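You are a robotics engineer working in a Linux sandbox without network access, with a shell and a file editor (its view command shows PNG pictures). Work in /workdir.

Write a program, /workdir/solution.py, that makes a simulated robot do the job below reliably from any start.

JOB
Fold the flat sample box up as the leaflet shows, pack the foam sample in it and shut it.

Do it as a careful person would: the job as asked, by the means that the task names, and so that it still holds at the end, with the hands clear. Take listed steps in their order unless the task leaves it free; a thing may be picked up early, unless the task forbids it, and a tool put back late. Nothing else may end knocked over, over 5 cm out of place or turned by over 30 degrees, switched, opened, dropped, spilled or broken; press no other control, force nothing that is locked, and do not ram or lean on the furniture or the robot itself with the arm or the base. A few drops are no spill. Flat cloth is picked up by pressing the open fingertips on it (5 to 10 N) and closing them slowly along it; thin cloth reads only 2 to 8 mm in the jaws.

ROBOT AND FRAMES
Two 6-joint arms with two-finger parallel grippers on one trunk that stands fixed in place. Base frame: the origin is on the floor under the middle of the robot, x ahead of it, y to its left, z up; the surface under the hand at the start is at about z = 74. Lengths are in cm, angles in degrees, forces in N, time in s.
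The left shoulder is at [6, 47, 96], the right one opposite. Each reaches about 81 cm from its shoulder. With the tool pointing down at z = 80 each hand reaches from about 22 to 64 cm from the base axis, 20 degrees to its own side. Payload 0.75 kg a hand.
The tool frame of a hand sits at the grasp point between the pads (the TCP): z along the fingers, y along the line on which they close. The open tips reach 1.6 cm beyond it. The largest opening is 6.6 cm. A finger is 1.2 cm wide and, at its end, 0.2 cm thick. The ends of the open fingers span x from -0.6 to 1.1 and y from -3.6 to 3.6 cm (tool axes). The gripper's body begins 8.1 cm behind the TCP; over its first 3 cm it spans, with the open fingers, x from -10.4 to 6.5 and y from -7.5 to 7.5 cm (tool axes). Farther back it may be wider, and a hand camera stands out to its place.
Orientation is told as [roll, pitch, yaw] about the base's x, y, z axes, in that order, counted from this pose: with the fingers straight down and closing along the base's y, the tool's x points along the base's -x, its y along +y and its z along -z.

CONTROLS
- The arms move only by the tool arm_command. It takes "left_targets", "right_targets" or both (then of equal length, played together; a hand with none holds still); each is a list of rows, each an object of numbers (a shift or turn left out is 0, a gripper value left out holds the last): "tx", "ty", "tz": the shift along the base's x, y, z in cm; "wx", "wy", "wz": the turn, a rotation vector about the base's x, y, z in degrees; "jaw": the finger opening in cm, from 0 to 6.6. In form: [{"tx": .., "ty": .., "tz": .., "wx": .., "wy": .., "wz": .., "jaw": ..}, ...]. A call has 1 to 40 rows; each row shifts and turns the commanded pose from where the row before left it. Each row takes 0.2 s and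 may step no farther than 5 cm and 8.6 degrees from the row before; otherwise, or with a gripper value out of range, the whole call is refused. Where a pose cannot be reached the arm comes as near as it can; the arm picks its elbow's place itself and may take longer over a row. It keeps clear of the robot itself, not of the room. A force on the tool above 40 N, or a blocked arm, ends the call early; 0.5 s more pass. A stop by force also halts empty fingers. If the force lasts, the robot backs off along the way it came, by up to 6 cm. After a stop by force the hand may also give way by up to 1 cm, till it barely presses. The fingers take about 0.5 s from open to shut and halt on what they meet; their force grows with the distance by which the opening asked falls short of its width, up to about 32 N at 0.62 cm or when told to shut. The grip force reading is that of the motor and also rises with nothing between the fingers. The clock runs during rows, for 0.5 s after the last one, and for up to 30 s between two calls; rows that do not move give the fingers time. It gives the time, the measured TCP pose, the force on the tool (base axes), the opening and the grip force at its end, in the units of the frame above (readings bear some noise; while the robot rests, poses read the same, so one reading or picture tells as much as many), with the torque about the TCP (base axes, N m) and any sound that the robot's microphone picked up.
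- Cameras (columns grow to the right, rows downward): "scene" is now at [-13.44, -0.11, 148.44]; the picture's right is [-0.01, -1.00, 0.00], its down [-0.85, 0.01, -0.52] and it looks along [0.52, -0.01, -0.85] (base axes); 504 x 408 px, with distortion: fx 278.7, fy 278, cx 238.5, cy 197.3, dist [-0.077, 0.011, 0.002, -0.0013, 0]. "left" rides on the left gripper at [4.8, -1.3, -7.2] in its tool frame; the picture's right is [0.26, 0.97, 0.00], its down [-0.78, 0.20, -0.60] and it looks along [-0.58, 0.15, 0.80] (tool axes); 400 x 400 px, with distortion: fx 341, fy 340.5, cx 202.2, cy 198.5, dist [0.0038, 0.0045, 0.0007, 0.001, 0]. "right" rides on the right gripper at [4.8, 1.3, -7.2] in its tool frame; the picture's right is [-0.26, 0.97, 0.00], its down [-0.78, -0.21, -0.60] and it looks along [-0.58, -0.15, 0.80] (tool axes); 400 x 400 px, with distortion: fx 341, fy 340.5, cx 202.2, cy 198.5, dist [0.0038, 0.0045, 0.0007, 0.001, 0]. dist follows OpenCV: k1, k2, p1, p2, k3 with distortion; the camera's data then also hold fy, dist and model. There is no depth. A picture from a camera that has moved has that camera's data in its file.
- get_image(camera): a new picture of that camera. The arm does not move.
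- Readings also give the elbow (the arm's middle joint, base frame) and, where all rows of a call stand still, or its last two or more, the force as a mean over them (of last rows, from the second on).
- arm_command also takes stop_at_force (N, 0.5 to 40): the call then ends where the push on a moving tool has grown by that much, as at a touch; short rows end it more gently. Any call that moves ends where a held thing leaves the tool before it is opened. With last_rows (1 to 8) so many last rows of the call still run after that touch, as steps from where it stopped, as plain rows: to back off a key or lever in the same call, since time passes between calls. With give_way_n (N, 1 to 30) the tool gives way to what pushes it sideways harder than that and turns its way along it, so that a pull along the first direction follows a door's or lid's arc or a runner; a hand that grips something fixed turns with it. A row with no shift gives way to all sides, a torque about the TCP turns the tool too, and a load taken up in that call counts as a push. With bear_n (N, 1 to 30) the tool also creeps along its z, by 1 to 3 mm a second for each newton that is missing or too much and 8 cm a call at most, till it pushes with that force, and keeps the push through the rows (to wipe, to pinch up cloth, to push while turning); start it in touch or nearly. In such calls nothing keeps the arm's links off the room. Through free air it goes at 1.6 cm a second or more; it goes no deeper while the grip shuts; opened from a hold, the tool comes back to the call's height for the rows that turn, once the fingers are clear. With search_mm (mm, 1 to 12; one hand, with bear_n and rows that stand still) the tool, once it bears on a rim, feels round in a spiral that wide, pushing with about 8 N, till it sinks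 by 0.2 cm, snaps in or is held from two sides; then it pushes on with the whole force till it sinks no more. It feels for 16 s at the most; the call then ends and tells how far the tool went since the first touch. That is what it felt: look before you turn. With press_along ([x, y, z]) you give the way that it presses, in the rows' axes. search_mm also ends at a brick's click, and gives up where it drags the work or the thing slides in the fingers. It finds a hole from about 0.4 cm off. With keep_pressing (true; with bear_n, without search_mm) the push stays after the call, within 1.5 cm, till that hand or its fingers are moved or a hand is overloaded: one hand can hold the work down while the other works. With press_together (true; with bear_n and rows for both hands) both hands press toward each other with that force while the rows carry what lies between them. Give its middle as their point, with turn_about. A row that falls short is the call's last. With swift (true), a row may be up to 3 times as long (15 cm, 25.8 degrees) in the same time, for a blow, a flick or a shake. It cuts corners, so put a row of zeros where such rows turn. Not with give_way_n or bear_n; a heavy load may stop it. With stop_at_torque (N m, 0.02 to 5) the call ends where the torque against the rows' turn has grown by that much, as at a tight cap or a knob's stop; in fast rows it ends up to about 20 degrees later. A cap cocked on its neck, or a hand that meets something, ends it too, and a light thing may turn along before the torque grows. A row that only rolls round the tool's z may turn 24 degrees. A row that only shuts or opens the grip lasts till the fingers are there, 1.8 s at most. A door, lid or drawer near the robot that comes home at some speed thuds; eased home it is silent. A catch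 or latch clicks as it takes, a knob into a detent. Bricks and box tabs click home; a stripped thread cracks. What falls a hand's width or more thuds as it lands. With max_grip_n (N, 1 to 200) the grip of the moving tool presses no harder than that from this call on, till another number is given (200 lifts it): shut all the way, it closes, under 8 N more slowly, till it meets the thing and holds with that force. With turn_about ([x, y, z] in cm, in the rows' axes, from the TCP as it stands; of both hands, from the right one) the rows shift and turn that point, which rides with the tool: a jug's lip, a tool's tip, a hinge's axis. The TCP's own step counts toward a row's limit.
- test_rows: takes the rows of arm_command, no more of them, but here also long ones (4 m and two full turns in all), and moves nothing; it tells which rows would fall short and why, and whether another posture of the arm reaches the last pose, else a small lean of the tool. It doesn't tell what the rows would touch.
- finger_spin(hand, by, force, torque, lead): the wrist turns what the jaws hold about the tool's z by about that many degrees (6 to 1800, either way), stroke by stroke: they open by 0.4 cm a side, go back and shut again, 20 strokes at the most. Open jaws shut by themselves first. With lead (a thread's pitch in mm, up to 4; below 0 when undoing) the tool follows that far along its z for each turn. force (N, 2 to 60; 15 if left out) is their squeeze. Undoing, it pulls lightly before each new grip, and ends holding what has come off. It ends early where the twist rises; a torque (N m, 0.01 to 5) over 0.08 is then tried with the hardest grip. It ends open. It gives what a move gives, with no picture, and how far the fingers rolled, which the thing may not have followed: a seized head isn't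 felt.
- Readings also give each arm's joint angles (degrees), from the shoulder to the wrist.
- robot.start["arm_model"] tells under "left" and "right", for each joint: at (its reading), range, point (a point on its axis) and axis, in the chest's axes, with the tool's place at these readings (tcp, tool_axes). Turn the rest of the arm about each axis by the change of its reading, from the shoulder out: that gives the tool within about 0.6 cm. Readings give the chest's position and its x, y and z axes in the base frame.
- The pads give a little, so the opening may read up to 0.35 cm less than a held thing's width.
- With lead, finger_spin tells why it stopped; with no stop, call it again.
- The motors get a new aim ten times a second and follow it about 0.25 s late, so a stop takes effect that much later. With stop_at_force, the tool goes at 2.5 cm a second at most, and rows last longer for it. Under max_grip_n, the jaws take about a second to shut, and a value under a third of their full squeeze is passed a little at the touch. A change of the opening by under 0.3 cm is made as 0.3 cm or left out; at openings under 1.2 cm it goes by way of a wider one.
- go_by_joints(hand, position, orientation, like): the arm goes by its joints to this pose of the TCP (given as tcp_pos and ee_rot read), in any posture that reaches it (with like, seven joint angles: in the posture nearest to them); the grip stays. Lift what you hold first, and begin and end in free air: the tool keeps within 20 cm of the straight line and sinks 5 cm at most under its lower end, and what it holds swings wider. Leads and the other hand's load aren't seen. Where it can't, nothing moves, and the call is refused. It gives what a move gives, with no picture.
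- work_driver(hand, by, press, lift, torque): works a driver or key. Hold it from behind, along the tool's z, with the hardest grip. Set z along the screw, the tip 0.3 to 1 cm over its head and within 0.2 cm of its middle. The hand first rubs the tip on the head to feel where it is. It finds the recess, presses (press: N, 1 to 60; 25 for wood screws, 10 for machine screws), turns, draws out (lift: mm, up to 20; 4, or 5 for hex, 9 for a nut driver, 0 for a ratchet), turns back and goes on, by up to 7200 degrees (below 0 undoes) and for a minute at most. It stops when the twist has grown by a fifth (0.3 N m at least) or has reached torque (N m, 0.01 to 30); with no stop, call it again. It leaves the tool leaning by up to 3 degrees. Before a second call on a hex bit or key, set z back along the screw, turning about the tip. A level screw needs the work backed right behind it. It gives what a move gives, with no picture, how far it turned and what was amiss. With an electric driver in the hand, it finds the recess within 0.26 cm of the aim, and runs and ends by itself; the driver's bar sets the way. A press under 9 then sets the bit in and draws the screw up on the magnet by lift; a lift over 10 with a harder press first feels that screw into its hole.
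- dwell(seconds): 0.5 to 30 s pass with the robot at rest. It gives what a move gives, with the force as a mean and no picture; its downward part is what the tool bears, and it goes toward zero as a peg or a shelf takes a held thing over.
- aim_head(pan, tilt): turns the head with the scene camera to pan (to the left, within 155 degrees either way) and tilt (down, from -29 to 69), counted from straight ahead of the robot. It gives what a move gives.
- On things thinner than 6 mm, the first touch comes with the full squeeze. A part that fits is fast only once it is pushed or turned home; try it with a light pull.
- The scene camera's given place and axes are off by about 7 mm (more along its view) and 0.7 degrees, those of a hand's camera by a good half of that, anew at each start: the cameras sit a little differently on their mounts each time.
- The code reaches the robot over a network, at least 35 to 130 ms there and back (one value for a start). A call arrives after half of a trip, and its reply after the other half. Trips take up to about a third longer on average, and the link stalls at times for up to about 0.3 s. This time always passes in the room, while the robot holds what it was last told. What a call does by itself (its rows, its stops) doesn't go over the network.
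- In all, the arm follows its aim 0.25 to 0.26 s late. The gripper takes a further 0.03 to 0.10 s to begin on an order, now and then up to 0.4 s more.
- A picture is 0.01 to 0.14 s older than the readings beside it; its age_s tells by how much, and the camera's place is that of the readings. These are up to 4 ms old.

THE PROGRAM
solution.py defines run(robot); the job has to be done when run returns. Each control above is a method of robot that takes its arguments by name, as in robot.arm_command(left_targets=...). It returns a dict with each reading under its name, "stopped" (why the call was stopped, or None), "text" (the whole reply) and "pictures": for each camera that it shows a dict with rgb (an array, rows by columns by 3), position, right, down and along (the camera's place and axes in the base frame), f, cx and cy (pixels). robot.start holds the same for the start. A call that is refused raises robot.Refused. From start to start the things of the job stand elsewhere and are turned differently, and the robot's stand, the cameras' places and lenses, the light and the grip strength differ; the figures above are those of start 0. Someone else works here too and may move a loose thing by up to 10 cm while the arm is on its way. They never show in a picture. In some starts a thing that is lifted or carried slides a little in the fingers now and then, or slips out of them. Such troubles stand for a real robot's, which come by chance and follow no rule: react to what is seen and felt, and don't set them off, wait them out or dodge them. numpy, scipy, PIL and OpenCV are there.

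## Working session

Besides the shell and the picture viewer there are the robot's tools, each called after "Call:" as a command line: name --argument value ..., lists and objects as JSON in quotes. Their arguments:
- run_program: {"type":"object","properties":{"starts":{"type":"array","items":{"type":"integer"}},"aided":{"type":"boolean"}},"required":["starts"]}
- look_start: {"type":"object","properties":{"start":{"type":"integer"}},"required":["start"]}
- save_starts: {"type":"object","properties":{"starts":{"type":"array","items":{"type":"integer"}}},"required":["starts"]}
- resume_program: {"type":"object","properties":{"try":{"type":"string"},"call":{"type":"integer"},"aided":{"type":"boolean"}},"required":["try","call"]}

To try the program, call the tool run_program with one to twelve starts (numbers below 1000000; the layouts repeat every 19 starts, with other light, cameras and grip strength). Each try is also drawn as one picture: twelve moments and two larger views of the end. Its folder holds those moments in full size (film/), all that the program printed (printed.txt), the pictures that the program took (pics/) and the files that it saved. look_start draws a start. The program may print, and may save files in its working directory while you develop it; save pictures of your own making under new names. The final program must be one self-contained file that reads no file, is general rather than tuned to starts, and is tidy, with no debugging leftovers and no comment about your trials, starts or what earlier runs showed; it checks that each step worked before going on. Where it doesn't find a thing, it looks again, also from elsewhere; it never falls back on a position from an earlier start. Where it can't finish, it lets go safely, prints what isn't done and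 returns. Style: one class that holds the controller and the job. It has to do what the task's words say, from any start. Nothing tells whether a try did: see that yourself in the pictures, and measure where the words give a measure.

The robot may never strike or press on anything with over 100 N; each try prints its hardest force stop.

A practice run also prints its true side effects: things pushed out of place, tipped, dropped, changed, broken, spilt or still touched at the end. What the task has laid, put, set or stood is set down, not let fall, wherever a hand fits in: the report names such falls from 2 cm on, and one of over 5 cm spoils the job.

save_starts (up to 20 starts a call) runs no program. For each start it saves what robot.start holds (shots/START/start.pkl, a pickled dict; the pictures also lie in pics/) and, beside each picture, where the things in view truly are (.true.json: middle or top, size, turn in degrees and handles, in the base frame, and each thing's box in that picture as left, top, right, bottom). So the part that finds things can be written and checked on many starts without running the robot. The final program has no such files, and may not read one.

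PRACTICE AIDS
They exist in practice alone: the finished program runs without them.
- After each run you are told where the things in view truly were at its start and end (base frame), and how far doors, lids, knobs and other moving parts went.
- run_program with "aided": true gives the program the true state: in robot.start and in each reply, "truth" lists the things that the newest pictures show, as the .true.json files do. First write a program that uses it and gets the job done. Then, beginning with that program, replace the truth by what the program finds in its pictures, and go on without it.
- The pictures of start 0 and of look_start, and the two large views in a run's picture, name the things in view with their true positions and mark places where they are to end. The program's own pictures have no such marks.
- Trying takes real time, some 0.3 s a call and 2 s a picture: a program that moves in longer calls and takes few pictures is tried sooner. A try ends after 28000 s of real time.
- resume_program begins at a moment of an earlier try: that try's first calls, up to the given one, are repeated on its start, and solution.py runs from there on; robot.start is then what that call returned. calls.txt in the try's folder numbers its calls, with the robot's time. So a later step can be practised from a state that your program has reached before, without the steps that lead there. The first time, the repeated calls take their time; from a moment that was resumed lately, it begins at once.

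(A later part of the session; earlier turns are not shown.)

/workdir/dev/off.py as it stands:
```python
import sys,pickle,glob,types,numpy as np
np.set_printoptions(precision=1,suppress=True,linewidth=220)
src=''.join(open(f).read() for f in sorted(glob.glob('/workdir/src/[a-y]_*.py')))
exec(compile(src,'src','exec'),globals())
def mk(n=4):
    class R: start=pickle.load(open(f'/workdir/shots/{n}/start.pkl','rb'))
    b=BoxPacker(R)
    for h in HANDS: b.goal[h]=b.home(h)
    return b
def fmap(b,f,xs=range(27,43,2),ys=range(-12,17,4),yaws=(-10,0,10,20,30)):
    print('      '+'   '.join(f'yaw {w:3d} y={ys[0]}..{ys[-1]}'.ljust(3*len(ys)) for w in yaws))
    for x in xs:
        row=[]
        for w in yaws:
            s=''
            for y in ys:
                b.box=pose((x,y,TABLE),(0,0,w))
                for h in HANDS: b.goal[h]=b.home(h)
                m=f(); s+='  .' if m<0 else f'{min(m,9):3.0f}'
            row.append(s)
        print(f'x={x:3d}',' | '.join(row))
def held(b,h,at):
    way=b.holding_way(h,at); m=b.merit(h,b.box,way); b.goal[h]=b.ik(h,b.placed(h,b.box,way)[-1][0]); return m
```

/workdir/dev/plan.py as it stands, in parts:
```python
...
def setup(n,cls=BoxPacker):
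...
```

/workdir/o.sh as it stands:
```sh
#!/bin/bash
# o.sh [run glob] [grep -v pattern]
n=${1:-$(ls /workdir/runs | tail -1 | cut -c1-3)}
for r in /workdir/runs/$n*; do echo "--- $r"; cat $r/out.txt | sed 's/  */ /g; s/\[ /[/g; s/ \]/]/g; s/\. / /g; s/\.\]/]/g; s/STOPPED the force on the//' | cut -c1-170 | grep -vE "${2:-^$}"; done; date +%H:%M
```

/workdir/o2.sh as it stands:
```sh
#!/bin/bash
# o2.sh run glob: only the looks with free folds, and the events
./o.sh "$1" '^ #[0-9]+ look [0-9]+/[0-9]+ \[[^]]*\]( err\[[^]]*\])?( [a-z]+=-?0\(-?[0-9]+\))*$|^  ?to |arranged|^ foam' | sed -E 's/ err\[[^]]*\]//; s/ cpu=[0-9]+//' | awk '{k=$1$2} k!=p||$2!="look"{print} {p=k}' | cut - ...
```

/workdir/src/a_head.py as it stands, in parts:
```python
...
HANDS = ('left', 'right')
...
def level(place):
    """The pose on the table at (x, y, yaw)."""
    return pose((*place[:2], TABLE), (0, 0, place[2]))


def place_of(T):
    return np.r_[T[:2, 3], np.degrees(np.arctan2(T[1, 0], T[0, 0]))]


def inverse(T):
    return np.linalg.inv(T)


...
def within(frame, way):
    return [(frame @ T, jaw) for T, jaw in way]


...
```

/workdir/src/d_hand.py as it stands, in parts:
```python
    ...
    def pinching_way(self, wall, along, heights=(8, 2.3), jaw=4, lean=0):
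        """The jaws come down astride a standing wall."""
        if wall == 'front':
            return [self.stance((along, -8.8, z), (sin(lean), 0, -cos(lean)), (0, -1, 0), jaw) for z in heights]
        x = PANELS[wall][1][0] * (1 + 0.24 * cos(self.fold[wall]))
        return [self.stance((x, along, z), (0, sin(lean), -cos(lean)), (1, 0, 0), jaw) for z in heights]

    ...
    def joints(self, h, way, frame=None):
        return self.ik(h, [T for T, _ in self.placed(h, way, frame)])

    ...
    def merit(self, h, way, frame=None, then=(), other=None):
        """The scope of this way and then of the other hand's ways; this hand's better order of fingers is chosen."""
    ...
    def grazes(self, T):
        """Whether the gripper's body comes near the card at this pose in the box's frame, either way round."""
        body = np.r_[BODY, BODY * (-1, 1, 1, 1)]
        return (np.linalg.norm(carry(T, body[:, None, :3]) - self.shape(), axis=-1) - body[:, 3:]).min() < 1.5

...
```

```bash
cd /workdir && cat src/e_job.py src/z_run.py; cat dev/harness.py; cat /tmp/d43.py; cat dev/pl.sh dev/plan.py
```

```text
    # ------------------------------------------------------------------ the job

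    def search(self, find):
        """Gives what a finder makes of the scene view, with the head turned elsewhere if need be."""
        for pan, tilt in ((0, 56), (0, 56), (-25, 56), (25, 56), (0, 42)):
            self.aim_head(pan, tilt)
            found = find(self.snap('scene'))
            if found is not None:
                break
        self.aim_head(0, 56)
        return found

    def aim_head(self, pan, tilt):
        if self.head != (pan, tilt):
            self.head = pan, tilt
            self.note(self.robot.aim_head(pan=pan, tilt=tilt))

    def take_stock(self, free=None):
        """Looks, with the hands out of the way, at the foam and at the box with these or the last free folds."""
        self.free = free or self.free
        self.foam = self.find_foam(self.look(self.free))
        if self.foam is None and not self.packed:
            self.foam = self.search(self.find_foam)

    def get_ready(self):
        """Finds everything and learns, from the flat card, how the hands and cameras truly stand."""
        for h in HANDS:
            self.play(h, [(p, OPEN) for p in self.sweep([self.goal[h], self.home(h)])])
        self.box = None
        self.box = self.search(self.find_box)
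        if self.box is None:
            raise Stuck('the flat box is not to be seen')
        view, place = self.snap('scene'), 1 + max((s[1] for s in self.sightings), default=0)
        if not self.add_sighting(view, place):
            raise Stuck('the flat box is not seen well')
        self.calibrate()
        for h in HANDS:
            if sum(s[0]['name'] == h for s in self.sightings) >= 5:
                continue
            self.table, self.leaflet = self.find_table(view)
            self.take_stock()
            known = len(self.sightings)
            self.survey(h, place, 7)
            self.go_home()
            self.refine([view], {}, 0.7, [])
            before = place_of(self.box)
            self.look()
            if np.abs((place_of(self.box) - before) / (0.4, 0.4, 1.5)).max() > 1:
                del self.sightings[known:]
                raise Stuck('the box has moved')
            if len(self.sightings) < known + 3:
                raise Stuck(f'the {h} hand does not see the box well')
        self.table, self.leaflet = self.find_table(view)

    def raise_sides(self):
        far, near = SIDES
        for _ in range(7):
            self.take_stock()
            if self.fold[far] < 78:
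                self.raise_side(far)
            elif self.fold[near] < AJAR:
                self.crack_near_side()
            elif self.fold[near] < 78:
                self.raise_side(near)
            else:
                return
        raise Stuck('the sides do not stay up')

    def crack_near_side(self):
        """One hand pins the near side while the other tips the floor up, so that the side stays ajar."""
        options = {}
        for slant, h, along, lean in itertools.product((0, 14), HANDS, (4, 0), (0, 20)):
            way = self.tipping_way('far side', SIGN[h] * along, -SIGN[h] * lean, (14, 28, 42), slant)
            pin = self.holding_way(OTHER[h], (-12.6, -SIGN[h] * 3), CARD, 20, 0, 1.5)
            options[h, along, lean, slant] = [(OTHER[h], pin, [way])]
        (other, pin, (way,)), = options[self.arrange(options, self.shape(tipped=self.tipped('far side', 42)))]
        h = OTHER[other]
        self.hold(other, pin, [way])
        self.pinch(h, way)
        self.free.update({'near side': (0, 110), 'near wing': (0, 40)})
        self.go(h, way[2:], 1)
        self.dwell(3)
        self.go(h, way[3:1:-1], 1)
        self.lift_off(other)
        self.go(h, [(way[1][0], 0)], 1)
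        self.fold.update({'near side': 15, 'near wing': 10})
        self.go(h, way[1::-1])
        self.go_home()

    def raise_side(self, name):
        """Bends a side over so far that it springs back to stand square."""
        options, over = {}, 155 + 3 * min(self.bends[name], 2)
        for h, along, spot in itertools.product(HANDS, (4.5, 0), (5, 12)):
            way = self.prying_way(name, SIGN[h] * along)[::2] + self.sweeping_way(h, name, SIGN[h] * along, (60, 90, 125, over))
            options[h, SIGN[h] * along, spot] = [(OTHER[h], self.holding_way(OTHER[h], (0, -SIGN[h] * spot)), [way])]
        key = h, along, _ = self.arrange(options, self.shape({name: 25}))
        (other, hold, (way,)), = options[key]
        self.hold(other, hold, [way], 2.2)
        self.approach(h, way)
        self.look()
        self.free[name] = (0, 110)
        if self.fold[name] < AJAR:
            self.pry(h, name, along)
        start = self.fold[name]
        self.go(h, within(self.crease(name, along), [self.chisel(SIDE + 0.8, max(0.1, SIDE * sin(start) - 1.1))]))
        self.pressing[h] = 0
        self.go(h, self.sweeping_way(h, name, along, [*np.linspace(start, 90, 6), 110, 130, 145, over]), 0.8)
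        self.dwell(6)
        del self.pressing[h]
        self.fold[name] = 86
        self.bends[name] += 1
        self.free.update({ear: (-50, 10) for ear in EARS if PANELS[ear][0] == name})
        back = self.sweeping_way(h, name, along, (135, 110, 80, 60))
        self.go(h, back + [(pose((0, 0, 4.5)) @ back[-1][0], OPEN)])
        self.lift_off(other)
        self.go_home(h, other)

    def ear_task(self, name, spot):
        holder = 'right' if 'back' in name else 'left'
        way = self.rolling_way(name, [self.fold[name]], 3.5, -3) + self.rolling_way(name, np.linspace(self.fold[name], 160, 6))
        return holder, self.holding_way(holder, (0, SIGN[holder] * spot)), [way]

    def fold_ears(self):
        free = {name: (-50, 110) for name in EARS}
        for _ in range(8):
            self.take_stock(free)
            left = [name for name in EARS if self.fold[name] < 70]
            if not left:
                return
            options = {(name, spot): [self.ear_task(name, spot)] for name in left for spot in (2, 0)}
            name, spot = self.arrange(options)
            holder, hold, _ = self.ear_task(name, spot)
            pair = [name]
            for twin in left:
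                tasks = options[twin, spot]
                if twin != name and tasks[0][0] == holder and not self.foam_in_way(place_of(self.box), tasks):
                    if self.merit(holder, hold, then=tasks[0][2] + options[name, spot][0][2], other=False) > 1.5:
                        pair.append(twin)
            self.hold(holder, hold, [options[name, spot][0][2][0] for name in pair])
            for name in pair:
                self.look()
                self.roll(OTHER[holder], name, 158 + 3 * min(self.bends[name], 2), 2)
            self.go_home(OTHER[holder])
            self.lift_off(holder)
            self.go_home()
        raise Stuck('the ears do not stay in')

    def front_tasks(self):
        tuck = self.tucking_way()
        return [('left', self.tipping_way('near side', 2, -15, (12, 0)), [self.lifting_way()[::2] + tuck[::2]]),
                ('right', tuck[::4], [self.latching_way()])]

    def fold_front(self):
        self.take_stock({'front': (0, 100), 'inner': (0, 130)})
        if self.fold['front'] < 75:
            self.clicks = 0
            self.raise_front()
            self.tuck_inner_wall()
            self.latch()
        elif self.clicks < 2:
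            task = 'right', self.pinching_way('front', PINCH, (8, 1.1), 3), [self.latching_way()]
            self.arrange({'latch': [task]})
            self.pinch(*task)
            self.latch()
        self.go_home()
        self.look({'front': (30, 100), 'inner': (0, 100)})
        if self.fold['front'] < 75:
            self.fold.update(top=0, inner=110)
        if self.fold['front'] < 75 or self.clicks < 2:
            raise Stuck('the tabs did not click home')
        self.fold.update(dict.fromkeys(('front', 'top', 'inner', *SIDES, *EARS[2:]), 90))

    def raise_front(self):
        """The left hand tips the box to let the right one under the front wall, then holds it while that is bent up."""
        tasks = self.front_tasks()
        self.arrange({'front': tasks})
        self.pinch(*tasks[0])
        self.look()
        way, (tipped, down) = self.lifting_way(), tasks[0][1][2:]
        flat = self.fold['front'] < 25
        self.approach('right', (way if flat else way[-1:]) + self.tucking_way(), then=[self.latching_way()])
        if flat:
            self.go('right', way[1:2])
            self.settle('right')
            self.go('left', [tipped])
            self.go('right', way[2:3], 0.7)
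            self.go('left', [down], 1)
        self.pressing['left'] = 1
        self.go('left', [down])
        if flat:
            self.go('right', way[3:-4], 1)
            self.dwell(1.5)
            self.go('right', way[-4:])
            self.fold.update(front=48)
            self.look(self.free)
            if self.fold['front'] < 25:
                raise Stuck('the front wall did not come up')

    def tuck_inner_wall(self):
        way = self.tucking_way()
        self.go('right', way[:1])
        self.go('right', way[1:10], 0.7)
        self.fold.update(front=51, inner=100)
        self.pressing['right'] = 0
        for step in way[10:-1]:
            self.go('right', [step], 0.7, max_grip_n=7)
        self.go('right', way[-1:], 0.5, max_grip_n=200)
        for _ in range(5):
            if self.reading['right_opening'] > 0.8:
                self.dwell(2)
        if not 0.4 < self.reading['right_opening'] < 0.8:
            raise Stuck('the inner wall did not go down')
        self.lift_off('left')

    def latch(self):
        """The left hand presses on the wall's top, with the right hand's jaws loosely round it, till the tabs click."""
        held, y = self.box, -8.65
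        self.fold.update(front=90, top=90, inner=90)
        self.look()
        self.approach('left', self.latching_way())
        for nudge in (0.3, 0.2, 0.2, 0.2):
            way = self.latching_way(y)
            self.go('left', way[1:2])
            self.settle('left')
            for self.pressing['left'] in (0.5, 2.5, 3.5):
                self.go('left', way[2:], 0.5)
                _, aside, sunk = self.miss('left') @ self.box[:3, :3]
                if sunk < 0.6 and self.pressing['left'] > 1 and not self.jaw['right']:
                    self.go('right', self.pinching_way('front', PINCH, [1.1], 1.5), frame=held)
                if sunk > 0.6 or self.clicks >= 2:
                    break
            del self.pressing['left']
            if self.clicks >= 2:
                break
            # Back from the side on which the fingertip slipped off; else nearer to the inner wall.
            y += nudge * (np.sign(aside) if sunk > 0.6 else 1)
        self.lift_off('left')
        self.go('right', self.pinching_way('front', PINCH, [1.1, 8], 3), frame=held)

    def lid_way(self, name):
        """The left hand's way to bend the back wall, a wing or the flap."""
        if name in WINGS:
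            return [self.rolling_way(name, [0], 3.5, -7, AIRY) + self.rolling_way(name, range(0, 171, 34), folds=AIRY)
                    + self.rolling_way(name, [130, 90], 2.7, -7, AIRY)]
        if name == 'flap':
            return [self.flap_way([(35, 32, 0)], 4, 7) + self.flap_way([(20, 2, a) for a in (0, 60, 124)], 0, 2.2)]
        return [self.dressing_way(), self.slipping_way() + self.raising_way()]

    def prepare_lid(self):
        """Bends the back wall up, then the lid's wings and its flap in, while the right hand holds the front wall."""
        free = {'back': (0, 70), 'lid': (-15, 60), **{name: (0, 110) for name in WINGS}}
        self.take_stock({**free, 'flap': (-50, 100)} if self.bends['flap'] else free)
        grip = self.pinching_way('front', 0, (8, GRIP))
        for _ in range(14):
            left = [name for name in WINGS if self.fold[name] + 2.5 * np.sign(PANELS[name][1][0]) < 86 - 2 * self.bends[name]]
            if left and (self.fold['back'] < 15 or self.fold['back'] + self.fold['lid'] < 35):
                left.insert(0, 'back')
            left += ['flap'] * int(self.fold['flap'] < 52)
            if self.jaw['right'] == 0 and (not left or min(self.merit('left', way) for way in self.lid_way(left[0])) < 1.5):
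                self.go_home('left')
                self.lift_off('right')
                self.go_home()
                self.take_stock()
                continue
            if not left:
                return
            if self.jaw['right'] != 0:
                tasks = [('right', grip, [way for name in left for way in self.lid_way(name)])]
                low = self.shape({'back': 10, 'lid': 0} if left[0] == 'back' else {'back': 20, 'lid': 2} if 'flap' in left[0] else AIRY)
                if self.best_place(tasks, BENCH, low)[1] < ENOUGH - 0.2:
                    tasks = [('right', grip, self.lid_way(left[0]))]
                self.arrange({'lid': tasks}, low)
                self.pinch(*tasks[0])
            if left[0] in WINGS:
                self.roll('left', left[0], 163 + 3 * min(self.bends[left[0]], 2), 4)
            else:
                (self.raise_back if left[0] == 'back' else self.bend_flap)()
            self.look(self.free)
        raise Stuck('the wings and the flap do not stay in')

    def raise_back(self):
        """The left hand takes the lid up by its flap; while that lies flat, the right tips the tray to let it under."""
        way = self.raising_way()
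        if self.fold['back'] < 15:
            self.approach('left', self.dressing_way())
            self.go('left', self.dressing_way()[1:], 2)
        if self.fold['back'] + self.fold['lid'] > 14:
            self.take_flap(way, 1.5)
        else:
            under, grip = self.slipping_way(), self.pinching_way('front', 0, [GRIP], 0)
            self.approach('left', under + way)
            self.go('left', under[1:2])
            self.settle('left')
            self.go('right', within(pose((0, -9.1, 0), (15, 0, 0)) @ pose((0, 9.1, 0)), grip))
            self.go('left', under[2:3])
            self.go('right', grip)
            self.go('left', under[3:4])
            self.go('left', under[4:])
        self.go('left', way[:-3])
        self.dwell(2)
        self.go('left', way[-3:])
        self.dwell(3)
        self.fold.update(back=30, lid=33, flap=-2)
        rest = [(36, 36, 0)]
        self.go('left', self.flap_way(rest) + self.flap_way(rest, 4) + self.flap_way(rest, 4, 7))

    def take_flap(self, then, reach):
        """The left hand grips the flap of the raised lid, ready to go on along this way."""
        back, lid, flap = (self.fold[name] for name in ('back', 'lid', 'flap'))
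        now = [(back, lid, max(flap, 30 - back - lid))]
        self.approach('left', self.flap_way(now, 4, 7) + self.flap_way(now, 0, reach) + then)
        self.go('left', self.flap_way(now, 4, reach))
        self.settle('left')
        self.go('left', self.flap_way(now, 0, reach))

    def bend_flap(self):
        """The left hand draws the lid down by its flap, which it can then roll over."""
< truncated lines 319-361 >
...press)
        self.pressing['right'] = 0
        self.go('right', press[1:], 0.6)
        self.dwell(5)
        self.fold.update(back=88, lid=92, flap=88)
        self.lift_off('right')
        self.go_home()
        self.look(free)
        if not self.is_shut():
            raise Stuck('the lid does not stay shut')

    def put_wings_in(self, corner, free):
        """With the right hand holding the tray, the left stands the back wall up and tilts the lid."""
        hold, tilt = self.holding_way('right', (0, -8.2), 5.2, 57), self.tilting_way()
        stand = self.standing_way(self.fold['back'], self.fold['lid'])
        self.arrange({'shut': [('right', hold, [stand + tilt]), ('left', stand + tilt, [corner[:2]]), ('right', corner, [])]})
        self.hold('right', hold, [stand + tilt])
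        self.approach('left', stand + tilt, then=[corner[:2]])
        self.go('left', stand[1:])
        self.fold.update(back=85, lid=max(self.fold['lid'], 32))
        self.look(free)
        self.go('left', tilt, 0.7)
        self.fold.update(back=90, lid=60)
        self.look(free)
        if self.fold['back'] < 80 or self.fold['lid'] < 50:
            raise Stuck('the wings do not go in')
        del self.pressing['right']
        self.go('right', [(pose((0, -back, up)) @ hold[-1][0], OPEN) for back, up in ((0.3, 0.5), (4, 0.8), (8, 4))])

    def tuck_flap(self, corner):
        """The right hand takes the lid over and steers the flap in, while the left is a stop behind the back wall."""
        self.approach('right', corner[:2])
        self.go('right', self.cornering_way([(62, 13, 5.7, 0), (64, 13, 5.7, 0)]), 0.8)
        self.go('left', self.pushing_way([(90, 58, 6, 1), (85, 34, 1, 1.2), (80, 34, -1.2, 0.8), (90, 34, -1.2, 0)]), 1)
        self.go('right', self.cornering_way([(65.5, 24, 4.5, 0), (67, 38, 3.5, 0)]), 0.8)
        self.go('right', self.cornering_way([(77, 48, 3.5, 0)]), 0.6)
        self.go('right', self.cornering_way([(82, 22, 3.5, 0)]), 0.6)
        self.go('right', self.cornering_way([(83, 10, 4.5, 0), (83, 14, OPEN, 0)]), 0.8)
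        self.fold.update(back=88, lid=84, flap=92)
        self.look({'back': (70, 100), 'lid': (60, 95)})
        if self.fold['back'] + self.fold['lid'] < 168:
            raise Stuck('the flap did not go in')
        self.go('left', self.pushing_way([(90, 34, -1.2, 5)]))

    def is_shut(self):
        return self.fold['back'] > 80 and self.fold['back'] + self.fold['lid'] > 174

    def let_go(self):
        """Opens both hands and draws them back, each first along its own fingers."""
        self.carrying.clear()
        for h in sorted(HANDS, key=lambda h: h in self.pressing):
            self.pressing.pop(h, None)
            for rise in (0, 3):
                try:
                    T, jaw = self.tool(h), self.jaw[h] if self.jaw[h] and self.jaw[h] > 1.4 else OPEN
                    if T[2, 3] < TABLE + 25:
                        self.move(h, [(T, jaw), (pose((0, 0, 1.5 + rise)) @ T @ pose((0, 0, rise - 6)), jaw)], max_grip_n=200)
                    self.go_home(h)
                    break
                except Stuck:
                    continue

    def run(self):
        steps = [('finding the things', self.get_ready), ('raising the sides', self.raise_sides),
                 ('folding the ears in', self.fold_ears), ('folding the front wall', self.fold_front),
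                 ('bending the back wall, wings and flap', self.prepare_lid), ('packing the foam', self.pack_foam),
                 ('shutting the lid', self.shut_lid)]
        for i, (name, step) in enumerate(steps):
            self.mishaps = []
            for _ in range(6):
                try:
                    step()
                    break
                except Stuck as trouble:
                    print(f'While {name}: {trouble}.')
                    self.mishaps += [] if self.box is None else [place_of(self.box)]
                    self.let_go()
            else:
                print('Not done: ' + ', '.join(name for name, _ in steps[i:]) + '.')
                return
        print('The box is folded, packed and shut.')


def run(robot):
    BoxPacker(robot).run()

import pickle, time, traceback
np.set_printoptions(precision=1,suppress=True,linewidth=200)
STEPS=['get_ready','raise_sides','fold_ears','fold_front','prepare_lid','pack_foam','shut_lid']
STOP=None; TRIES=4
class Halt(Exception): pass
def short(k): return ''.join(w[0] for w in k.split()) if ' ' in k else k
class Tap:
    def __init__(s,r,own): s.r=r; s.own=own; s.start=r.start; s.Refused=r.Refused
    def __getattr__(s,n):
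        def f(**k):
            o=getattr(s.r,n)(**k); s.own.got(o,n); return o
        return f
class Dev(BoxPacker):
    def __init__(s,robot):
        s.n=0; s.T={}; s.log=[]; s.out=open('out.txt','w'); s.clock=0; s.txt=open('texts.txt','w'); s.fresh=set(); s.stage=0; s.tries={}; s.trace=[]
        s.got(robot.start,'start'); s.n=0
        super().__init__(Tap(robot,s))
        if robot.start.get('clock',0)>1:
            c=min((pickle.load(open(f,'rb')) for f in RESUME),key=lambda c:abs(c['clock']-robot.start['clock'])+np.abs(c['reading']['left_tcp_pos']-np.array(robot.start['left_tcp_pos'])).sum())
            s.__dict__.update(c); s.tries={}
    def got(s,o,n):
        print(s.n+1,n,o.get('text','').split('truth')[0][:1500],file=s.txt,flush=True)
        s.n+=1; s.clock=o.get('clock',s.clock)
        for t in o.get('truth',[]): s.T[t['name'].replace('flat sample box ','')]=t
        s.fresh={t['name'].replace('flat sample box ','') for t in o.get('truth',[])}
        if o.get('stopped'): s.p(f' #{s.n} STOPPED',o['stopped'][:150])
        for l in re.findall('heard: (.*)',o.get('text','')): s.p(f' #{s.n} heard',l)
    def p(s,*a): print(*a,file=s.out,flush=True)
    def note(s,reading,moved=None,went=0):
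        super().note(reading,moved,went)
        if moved and s.box is not None:
            import inspect
            s.trace.append(s.line_for('<'.join([f.function+':'+str(f.lineno) for f in inspect.stack(0)[1:9] if f.function not in('play','move','go','f','run','main')][:2]),moved))
    def snap(s,c):
        v=super().snap(c)
        s.log.append(dict(view={k:x for k,x in v.items() if k not in('cues','grey','blue')},n=s.n,eye=s.camera(v),truth=(s.true_box(),s.true_fold(),s.true_foam()) if s.T else None,box=s.box,fold=dict(s.fold),foam=s.foam,fresh=s.fresh,mount=s.mount[c].copy(),q=dict(s.q),offset=dict(s.offset)))
        return v
    def mark(s,name):
        d={k:v for k,v in s.__dict__.items() if k not in('robot','out','log','txt','trace')}
        d['sightings']=[({k:x for k,x in v.items() if k not in('cues','grey','blue','rgb')},*r) for v,*r in s.sightings]
        pickle.dump(d,open(f'ck_{name}.pkl','wb')); s.p(f'== {name} call {s.n} t={s.clock:.0f} cpu={time.process_time():.0f}')
    TN={'front':'front wall','top':'wall top','inner':'inner wall','back':'back wall','lid':'lid','flap':'lid flap'}
    for e,f in (('far','right'),('near','left')):
        TN.update({f'{e} side':f'{f} side',f'{e} front ear':f'{f} front ear',f'{e} back ear':f'{f} back ear',f'{e} wing':f'{f} lid wing'})
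    def true_fold(s): return {n:float(s.T[s.TN[n]]['now']) if n in s.TN and s.TN[n] in s.T else 0.0 for n in NAMES}
    def true_foam(s):
        f=s.T.get('foam sample'); return f and level((*f['centre'][:2],f['yaw']))
    def true_box(s):
        ref={'front wall':(0,-9.05),'back wall':(0,8.85),'left side':(-9.62,-.115),'right side':(9.62,-.115)}
        k=[n for n in ref if n in s.T and n in s.fresh]
        if len(k)<2: return None
        A=np.array([ref[n] for n in k])@[1,1j]; P=np.array([s.T[n]['pivot'][:2] for n in k])@[1,1j]
        z=((P-P.mean())*np.conj(A-A.mean())).sum(); z/=abs(z); c=P.mean()-z*A.mean()
        return pose((c.real,c.imag,TABLE),(0,0,np.degrees(np.angle(z))))
    def line_for(s,tag,*hands):
        b=s.true_box(); t=s.T.get('flat sample box',{})
        return ' '.join(map(str,[f'#{s.n} {tag}',*[f"{h[0]}:{carry(inverse(s.box)@s.tool(h),TIP)} miss{s.miss(h)} j{s.reading[h+'_opening']}" for h in hands],
            '' if b is None else place_of(b),*(['tilt',t.get('tilt')] if t.get('tilt') else []),
            ' '.join(f"{short(k)}={v:.0f}" for k,v in s.true_fold().items() if abs(v)>.7 and s.TN.get(k) in s.fresh)]))
    def brief(s,tag,*hands): s.p(s.line_for(tag,*hands))
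    def track(s,views,free):
        r=super().track(views,free); l=s.log[-len(views)]; tr=l['truth']; l['fit']=(s.box,dict(s.fold)); l['free']=free
        s.p(f' #{s.n} look {r[0]}/{r[1]}',place_of(s.box),*([f'err{place_of(s.box)-place_of(tr[0])}'] if tr and tr[0] is not None else []),
            *[f'{short(k)}={s.fold[k]:.0f}'+(f'({tr[1][k]:.0f})' if tr and s.TN.get(k) in l['fresh'] else '') for k in NAMES if k in free or tr and s.TN.get(k) in l['fresh'] and abs(tr[1][k]-s.fold[k])>8])
        return r
    def take_stock(s,*a,**k):
        super().take_stock(*a,**k); t=s.true_foam()
        if s.foam is None or t is not None and np.linalg.norm((s.foam-t)[:2,3])>1: s.p('  foam',None if s.foam is None else place_of(s.foam),'true',None if t is None else place_of(t))
    def calibrate(s):
        f=super().calibrate(); s.cal=f.cost; return f
    def let_go(s):
        s.p('  LET GO',*traceback.format_exc().strip().split('\n')[-1:]); super().let_go()
    def arrange(s,*a,**k):
        t=time.process_time(); r=super().arrange(*a,**k); s.p(' arranged',r,f'{time.process_time()-t:.0f}s'); return r
    def drag(s,place,*a,**k): s.p(' drag to',place); return super().drag(place,*a,**k)
    def carry_foam(s,targets,*a,**k):
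        s.p(' carry foam',place_of(s.foam)); super().carry_foam(targets,*a,**k); s.p('  to',s.foam is not None and place_of(s.foam))
def wrap(i,name):
    def f(s):
        if i<s.stage: return
        if name==STOP: s.mark(name); raise Halt
        s.stage=i; k=s.tries[name]=s.tries.get(name,0)+1
        if k>TRIES: s.mark(name+str(k)); raise Halt
        s.mark(name+('' if k==1 else str(k))); getattr(BoxPacker,name)(s)
        if i==0: s.p(' sightings',[sum(x[0]['name']==h for x in s.sightings) for h in HANDS],f'cost {s.cal:.0f}',*s.offset.values(),'table',place_of(s.table),'leaflet',s.leaflet is not None and place_of(s.leaflet))
        s.stage=i+1
    setattr(Dev,name,f)
for i,name in enumerate(STEPS): wrap(i,name)
def main(d): d.run()
def run(robot):
    d=Dev(robot)
    try: main(d)
    except Halt: pass
    except Exception: d.p(traceback.format_exc()); print('EXC')
    finally:
        pickle.dump(d.log,open('log.pkl','wb')); open('trace.txt','w').write('\n'.join(d.trace)); d.p('end',d.n,d.clock,f'cpu={time.process_time():.0f}')
        if d.T: d.brief('final')
import sys; sys.argv=['x']
exec(open('/workdir/dev/plan.py').read().split("if __name__")[0])
c=pickle.load(open('runs/085_start43/ck_raise_sides2.pkl','rb'))
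b=setup(5,Sim); b.__dict__.update(c)
print(place_of(b.box),place_of(b.leaflet),b.standing_walls())
for h in HANDS:
  for along in (0,5,-5):
    o=[]
    for lean in (0,20,-20):
      way=b.pinching_way('far side',along,lean=lean)
      o.append((round(b.merit(h,way),1),b.grazes(way[-1][0])))
    print(h,along,o)
import builtins
om=builtins.max
def mx(*a,**k):
    if len(a)==1 and not k and isinstance(a[0],list) and a[0] and isinstance(a[0][0],tuple) and len(a[0][0])==5:
        for c in sorted(a[0],key=lambda c:-c[0])[:8]: print(round(c[0],2),c[2],place_of(b.box@c[4]),round(b.merit(c[2][0],c[3]),2),round(b.rate(place_of(b.box@c[4]),[],b.shape()),1))
    return om(*a,**k)
max=mx
b.raise_sides()
#!/bin/bash
cd /workdir; a=(); b=(); i=0; for n in ${@:-$(seq 0 18)}; do if ((i++%2)); then a+=($n); else b+=($n); fi; done
python3 dev/plan.py ${a[@]} > /tmp/o1.txt 2>&1 &  python3 dev/plan.py ${b[@]} > /tmp/o2.txt 2>&1; wait
cat /tmp/o2.txt /tmp/o1.txt | sed 's/  */ /g; s/\[ /[/g; s/ \]/]/g; s/\. / /g; s/\.\]/]/g' | cut -c1-200 > /tmp/o.txt
awk '/^[0-9]/{printf "%s\n%s:",(NR>1?" drags " d " foams " f:""),$1; d=0;f=0; next} /drag to/{d++} /^ foam/{f++} /STUCK|!!|rows|Error/{printf "%s",$0} END{print " drags " d " foams " f}' /tmp/o.txt
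exec(open('/workdir/dev/pics.py').read())
import time
TB=[(44.5,8,0),(53,18,2),(47.5,16,0),(43,14,0),(53.5,4.5,0),(45,27,-1),(43.5,22,0),(46.5,25,3),(43,24.5,42.5),(50.5,12.5,-1),(48.5,25.5,0),(55.5,24.5,-1)]
def setup(n,cls=BoxPacker):
    class R: start=pickle.load(open(f'/workdir/shots/{n}/start.pkl','rb'))
    b=cls(R)
    for h in HANDS: b.goal[h]=b.home(h)
    b.box,L,b.foam=truths(n)
    v=b.develop(dict(R.start['pictures']['scene'],name='scene'))
    t,l=b.find_table(v)
    b.table=level(TB[n]) if n<12 else t
    b.leaflet=L if L is not None else (l if l is not None else b.table@level((8,5,0))@pose((0,0,-TABLE)))
    return b
class Sim(BoxPacker):
    """No robot: motions only check their ways."""
    notes=None
    def say(s,*a): print('   ',*a)
    def play(s,h,steps,**o):
        q=np.array([p for p,_ in steps]); lw=s.leeway(h,q); rm=min(s.room(h,p,j) for p,j in steps)
        if lw<1 or rm<0.5:
            import inspect
            s.say('!!',h,f'leeway {lw:.0f} room {rm:.1f}',[f.function+':'+str(f.lineno) for f in inspect.stack(0)[1:6] if f.function not in('move','go')])
        s.goal[h],s.jaw[h]=steps[-1]; s.q[h]=s.goal[h]; s.rows=getattr(s,'rows',0)+len(steps)
        s.reading=dict(s.reading); s.reading[h+'_opening']=4 if o.get('max_grip_n')==4 or h in s.carrying else .6
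    def dwell(s,t): s.clicks=2
    def look(s,free=None,hand=None):
        if free and 'front' in free and s.fold['front']>75: s.fold.update(front=90,top=90,inner=90)
        if hand: s.fold[list(free)[0]]=18
        for k in free or {}:
            if 'wing' in k and s.fold[k]>50: s.fold[k]=90
    def take_stock(s,free=None): pass
    def snap(s,c): return None
    def foam_stayed(s): return True
    def fit_foam(s,v,f): return f
    def drag(s,place,*a,**k):
        super().drag(place,*a,**k); s.say('drag to',place,'got',place_of(s.box))
    def carry_foam(s,t,*a,**k):
        f=s.foam; super().carry_foam(t,*a,**k); s.say('foam',place_of(f),'->',place_of(s.foam))
    def arrange(s,o,*a,**k):
        t=time.process_time(); r=super().arrange(o,*a,**k)
        s.say('arranged',r,place_of(s.box),f'rate {s.rate(place_of(s.box),o[r],s.edge_points(np.eye(4),s.fold)[0][::3]):.1f} {time.process_time()-t:.0f}s'); return r
    def let_go(s):
        import traceback; s.say(traceback.format_exc()[-500:]); raise SystemExit
if __name__=='__main__':
  for n in map(int,sys.argv[1:]):
    b=setup(n,Sim); print(n,place_of(b.box),'table',place_of(b.table),'leaflet',place_of(b.leaflet),'foam',place_of(b.foam),flush=True)
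    try:
        for st in (b.raise_sides,b.fold_ears,b.fold_front,b.prepare_lid,b.pack_foam,b.shut_lid): st()
        print('    rows',b.rows)
    except Stuck as e:
        import traceback; print('    STUCK',st.__name__,e,[f'{f.name}:{f.lineno}' for f in traceback.extract_tb(e.__traceback__)])
```

```bash
cd /workdir && sed -n 312,365p src/e_job.py; cat dev/ed.py; cat dev/foamtest.py; cat dev/pics.py; nproc
```

```text
        self.approach('left', self.flap_way(now, 4, 7) + self.flap_way(now, 0, reach) + then)
        self.go('left', self.flap_way(now, 4, reach))
        self.settle('left')
        self.go('left', self.flap_way(now, 0, reach))

    def bend_flap(self):
        """The left hand draws the lid down by its flap, which it can then roll over."""
        back, lid, flap = (self.fold[name] for name in ('back', 'lid', 'flap'))
        turn = [((back + 20) / 2, (lid + 2) / 2, flap)] + [(20, 2, a) for a in (10, 40, 70, 100, 124) if a > flap]
        self.free['flap'] = (-50, 100)
        self.bends['flap'] += 1
        self.take_flap(self.flap_way(turn, 0, 2.2), 2.2)
        self.go('left', self.flap_way(turn, 0, 2.2))
        self.dwell(2)
        self.fold.update(back=24, lid=12, flap=67)
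        end = [(24, 12, 70)]
        self.go('left', self.flap_way([(22, 6, 100)] + end, 0, 2.2) + self.flap_way(end, 3, 2.2) + self.flap_way(end, 3, 7))

    def foam_is_in(self):
        """Whether the foam lies on the floor, clear of where the wings and the flap come down."""
        corners = np.c_[rectangle(*FOAM[:2]), [0] * 4]
        return self.foam is not None and (np.abs(carry(inverse(self.box) @ self.foam, corners))[:, :2] < (8.3, 6)).all()

    def pack_foam(self):
        self.take_stock({'back': (0, 70), 'lid': (-15, 60)})
        if self.foam is None:
            raise Stuck('the foam is not to be seen')
        if not self.foam_is_in():
            down = self.foam_way((8, 0.6))
            if self.merit('right', down, self.foam) < 2.2:
                self.park_foam(self.zone(place_of(self.box), []))
            self.arrange({lean: [('right', self.foam_way((8, 0.6), lean=lean), [])] for lean in (0, 20, -20)})
            self.carry_foam([self.box @ pose((0, 0.3, 0), (0, 0, yaw)) for yaw in (0, 180, 90, 270)], CARD)
        if not self.foam_is_in():
            raise Stuck('the foam does not lie in the box')
        self.packed = True

    def shut_lid(self):
        free = {'back': (0, 100), 'lid': (-15, 100), 'flap': (0, 110)}
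        self.look(free)
        self.foam = None
        if self.is_shut():
            return
        press = self.cornering_way([(83, 14, OPEN, 4), (83, 14, OPEN, 0), (91.5, 20, OPEN, 0)])
        if self.fold['back'] + self.fold['lid'] < 168:
            corner = self.cornering_way([(62, 13, 5.7, 4), (67, 38, 3.5, 0), (77, 48, 3.5, 0)]) + press
            self.put_wings_in(corner, free)
            self.tuck_flap(corner)
        else:
            self.approach('right', press)
        self.pressing['right'] = 0
        self.go('right', press[1:], 0.6)
        self.dwell(5)
        self.fold.update(back=88, lid=92, flap=88)
import re
A,B,C,D,E=['/workdir/src/'+n+'.py' for n in ('a_head','b_arm','c_eye','d_hand','e_job')]
def sub(f,a,b,c=1):
    s=open(f).read(); assert s.count(a)>=1,(f,a); open(f,'w').write(s.replace(a,b) if c==0 else s.replace(a,b,c))
def func(f,name,new):
    s=open(f).read()
    m=re.search(r'\n(    @staticmethod\n)?    def '+name+r'\(.*?(?=\n\n    (def |@|# -----)|\n\n\n|\n?\Z)',s,re.S); assert m,name
    open(f,'w').write(s[:m.start()]+('\n'+new.strip('\n') if new else '')+s[m.end()+(0 if new else 1):])
exec(open('/workdir/dev/pics.py').read())
def views():
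    for f in sorted(glob.glob('/workdir/runs/08[2-9]*/log.pkl')):
        L=pickle.load(open(f,'rb')); b=mk(int(f.split('start')[1].split('/')[0].split('_')[0])%19)
        for i,l in enumerate(L):
            v=b.develop(dict(l['view']))
            if v['name']!='scene' and l['foam'] is not None and l['n']>42 and L[i-1]['n']==l['n']-1 and 'fit' not in L[i-1]:
                b.mount[v['name']]=l['mount']; b.offset=l['offset']; yield f[14:25],b,v,l
if __name__=='__main__':
    out=[]
    for r,b,v,l in views(): out.append((r,v,l['n'],l['mount'],l['offset'],l['foam'],l['truth'][2],b.camera(v)))
    pickle.dump(out,open('/tmp/foamviews.pkl','wb')); print(len(out))
exec(open('/workdir/dev/off.py').read())
import json,os
from PIL import Image
def allviews(cams=('scene',)):
    out=[]
    for n in list(range(19))+list(range(100,140)):
        b=mk(n)
        for c in cams:
            v=dict(b.robot.start['pictures'][c],name=c)
            if c in HANDS: v['q']=b.q[c].copy(); v['jaw']=OPEN
            T={}
            for cc in ('scene','left','right'):
                T.update({t['name'].replace('flat sample box ',''):t for t in json.load(open(f'/workdir/shots/{n}/pics/000_{cc}.true.json'))['things']})
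            out.append((n,b,v,T))
    return out
def homeviews():
    out=[]
    for f in sorted(glob.glob('/workdir/runs/060*/log.pkl')):
        l=pickle.load(open(f,'rb'))[0]; n=int(f[-10:-8]); b=mk(n%19)
        T={t['name'].replace('flat sample box ',''):t for cc in ('scene','left','right') for t in json.load(open(f'/workdir/shots/{n%19}/pics/000_{cc}.true.json'))['things']}
        out.append((n,b,l['view'],T))
    return out
def tbox(T): t=T['flat sample box']; return pose((*t['centre'][:2],TABLE),(0,0,t['yaw']))
def show(ims,n=4,f='/tmp/a.png'):
    H=max(i.shape[0] for i in ims); W=max(i.shape[1] for i in ims)
    ims=[np.pad(i if i.ndim==3 else np.dstack([i]*3),((0,H-i.shape[0]),(0,W-i.shape[1]),(0,0))) for i in ims]
    ims+= [ims[0]*0]*(-len(ims)%n)
    Image.fromarray(np.vstack([np.hstack(ims[i:i+n]) for i in range(0,len(ims),n)]).astype(np.uint8)).save(f)
LAY={}
for f in glob.glob('/workdir/shots/*/pics/*.true.json'):
    LAY.setdefault(int(f.split('/')[3])%19,{}).update({t['name']:t for t in json.load(open(f))['things']})
for f in glob.glob('/workdir/runs/060*/log.pkl'):
    LAY[int(f[-10:-8])%19].update(pickle.load(open(f,'rb'))[0]['T'])
def truths(n):
    T=LAY[n%19]; L=T.get('leaflet for the sample box'); f=T['foam sample']
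    return tbox(T), L and level((*L['centre'][:2],L['yaw']+90))@pose((-9.65,0,0)), level((*f['centre'][:2],f['yaw']))
pl=lambda T:np.r_[T[:2,3],turn_of(T)[2]] if T is not None else np.full(3,np.nan)
def dpl(A,B):
    d=pl(A)-pl(B); d[2]=(d[2]+180)%360-180; return d
def draw(b,im,v,eye,P,c,k=1):
    P=np.concatenate([np.linspace(a,b,20) for a,b in zip(P,np.roll(P,-1,0))])
    for p in b.project(v,eye,P):
        if np.isfinite(p).all(): cv2.circle(im,tuple(np.int32(p)),k,c,-1)
def overlay(b,v,eye,box,fold,k=5,spread=.35,raw=False):
    P=b.edge_points(box,fold)[0]; px=b.project(v,eye,P); w=np.zeros(len(P)); i,_,lk=b.profiles(v,eye,box,fold,(-spread,0,spread)); w[i]=lk.max(1)
    lo=np.maximum(np.nanmin(px,0)-10,0).astype(int); hi=(np.nanmax(px,0)+10).astype(int)
    im=cv2.resize(v['rgb'][lo[1]:hi[1],lo[0]:hi[0]],None,fx=k,fy=k,interpolation=cv2.INTER_CUBIC)
    if not raw:
      for p,e in zip(px,w):
        if e!=0 and np.isfinite(p).all(): cv2.circle(im,tuple(np.int32((p-lo+.5)*k)),1 if k<5 else 2,(0,0,255) if e>.15 else (255,0,0) if e<-.15 else (255,255,0),-1)
    return im
2
```

```bash
cd /workdir && python3 /tmp/d43.py 2>&1 | tail -30; ./o2.sh '085_start43' | head -60
```

```text
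[39.4 -0.7 15.6] [52.  32.  -5.5] ['far side']
left 0 [(np.float64(-5.9), np.False_), (np.float64(-5.9), np.False_), (np.float64(1.2), np.False_)]
left 5 [(np.float64(0.2), np.False_), (np.float64(-5.9), np.False_), (np.float64(-0.8), np.False_)]
left -5 [(np.float64(-5.9), np.False_), (np.float64(-5.9), np.False_), (np.float64(-1.8), np.False_)]
right 0 [(np.float64(-5.9), np.False_), (np.float64(-5.9), np.False_), (np.float64(-5.9), np.False_)]
right 5 [(np.float64(-5.9), np.False_), (np.float64(-5.9), np.False_), (np.float64(-5.9), np.False_)]
right -5 [(np.float64(-5.9), np.False_), (np.float64(1.1), np.False_), (np.float64(-5.9), np.False_)]
Traceback (most recent call last):
  File "/tmp/d43.py", line 20, in <module>
    b.raise_sides()
    ~~~~~~~~~~~~~^^
  File "src", line 1515, in raise_sides
  File "src", line 1547, in raise_side
  File "<string>", line 40, in arrange
  File "src", line 1285, in arrange
  File "<string>", line 36, in drag
  File "src", line 1329, in drag
Stuck: the box cannot be moved
--- /workdir/runs/085_start43
== get_ready call 0 t=0
 sightings [7, 7] cost 20 [1 -0.2 0.3 -1.8 -1.5 -2.8] [-0.5 -0.1 -0 1 0.1 3.2] table [42 26 3.5] leaflet [52 32 -5.5]
== raise_sides call 42 t=121
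 carry foam [38.3 -4 -73.5]
 drag to [31.2 0 -5.9]
 drag to [30.6 1 -8.4]
 #106 look 119/26 [30.9 2.2 -8.8] fs=16(16)
 #114 look 276/5 [30.7 2.3 -9.2] fs=81 ffe=-1(-0) fbe=3(-0)
 drag to [39.4 -1.2 15]
 #126 look 297/5 [36.7 0.1 15.5] fs=82 ffe=2 fbe=4(-0)
 drag to [39.4 -1.2 15]
 #136 look 311/6 [38.6 -0.9 15.8] fs=82 ffe=2 fbe=3(-0)
 #160 look 318/8 [39.4 -0.7 15.6] fs=81 ffe=1 fbe=2(0) ns=13 nw=8(12)
 drag to [41.2 1.2 31]
 LET GO <run_path>.Stuck: the left hand has no room
== raise_sides2 call 160 t=371
 #161 look 316/8 [39.4 -0.7 15.6] fs=81 ffe=0 fbe=2(0) ns=13 nw=8(12)
 drag to [41.2 1.2 31]
 LET GO <run_path>.Stuck: the left hand has no room
== raise_sides3 call 161 t=371
 #162 look 318/8 [39.4 -0.7 15.6] fs=81 ffe=1 fbe=3(0) ns=13 nw=8(12)
 drag to [41.2 1.2 31]
 LET GO <run_path>.Stuck: the left hand has no room
== raise_sides4 call 162 t=371
 #163 look 318/8 [39.4 -0.7 15.6] fs=81 ffe=1 fbe=2(0) ns=13 nw=7(12)
 drag to [41.2 1.2 31]
 LET GO <run_path>.Stuck: the left hand has no room
== raise_sides5 call 163 t=371
end 163 370.9
#163 final [39.4 -0.8 16.1] nfe=1 nw=12
06:08
```

```bash
cd /workdir && cat > /tmp/d43b.py <<'EOF'
import sys; sys.argv=['x']
exec(open('/workdir/dev/plan.py').read().split("if __name__")[0])
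c=pickle.load(open('runs/085_start43/ck_raise_sides2.pkl','rb'))
b=setup(5,Sim); lim=b.limits; b.__dict__.update(c); b.limits=lim
print(place_of(b.box),b.links,b.limits)
here=place_of(b.box); place=np.array([41.2,1.2,31]); back=inverse(b.box)
for h in HANDS:
  for along in (0,5,-5):
    for lean in (0,20,-20,35,-35):
      way=b.pinching_way('far side',along,lean=lean)
      o=[]
      for slide,turn in ((0,0),(1,1),(0,1),(0.3,0.3)):
        step=(place-here)*(slide,slide,turn); st=[back@level(here+f*step) for f in (.25,.5,.75,1)]
        w=way+[(B@way[-1][0],0) for B in st]+within(st[-1],way[:1])
        o.append(round(float(b.merit(h,w)),1))
      if max(o)>-1: print(h,along,lean,o,b.grazes(way[-1][0]), b.joints(h,way)[0].round())
EOF
python3 /tmp/d43b.py
```

```text
[39.4 -0.7 15.6] {'left': (array([ 6., 47., 96.]), np.float64(30.582983830882167), np.float64(30.000774989989843), np.float64(19.97053078914028), np.float64(11.22875179606938)), 'right': (array([  6., -47.,  96.]), np.float64(30.59043314502101), np.float64(29.99238069910423), np.float64(19.97266882517206), np.float64(11.22514311573574))} {'left': array([[-173., -102.,    4., -173., -103., -173.],
       [ 173.,   68.,  176.,  173.,  124.,  173.]]), 'right': array([[-173., -102.,    4., -173., -103., -173.],
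       [ 173.,   68.,  176.,  173.,  124.,  173.]])}
left 0 -20 [1.2, -1.7, -0.2, -0.4] False [ 43.  51.  54.  12.  58. -36.]
left 5 0 [0.2, -1.3, -0.4, -1.1] False [ 44.  57.  40.  -0.  83. -30.]
left 5 -20 [-0.8, -0.8, -0.8, -0.8] False [ 40.  41.  74.  15.  50. 137.]
left 5 -35 [-0.3, -0.3, -0.3, -0.3] True [ 36.  37.  88.  40.  33. 112.]
left -5 -35 [3.0, -2.0, 0.2, 1.8] True [ 43.  53.  55.  26.  44. -46.]
right 0 35 [-0.4, -5.9, -5.9, -5.9] True [ 38.  64.  34.  34.  70. 104.]
right -5 20 [0.5, -5.9, -5.9, -5.9] False [ 38.  62.  32.  19.  78. 110.]
right -5 35 [1.7, -5.9, -5.9, -1.5] True [34. 57. 47. 36. 68. 96.]
```

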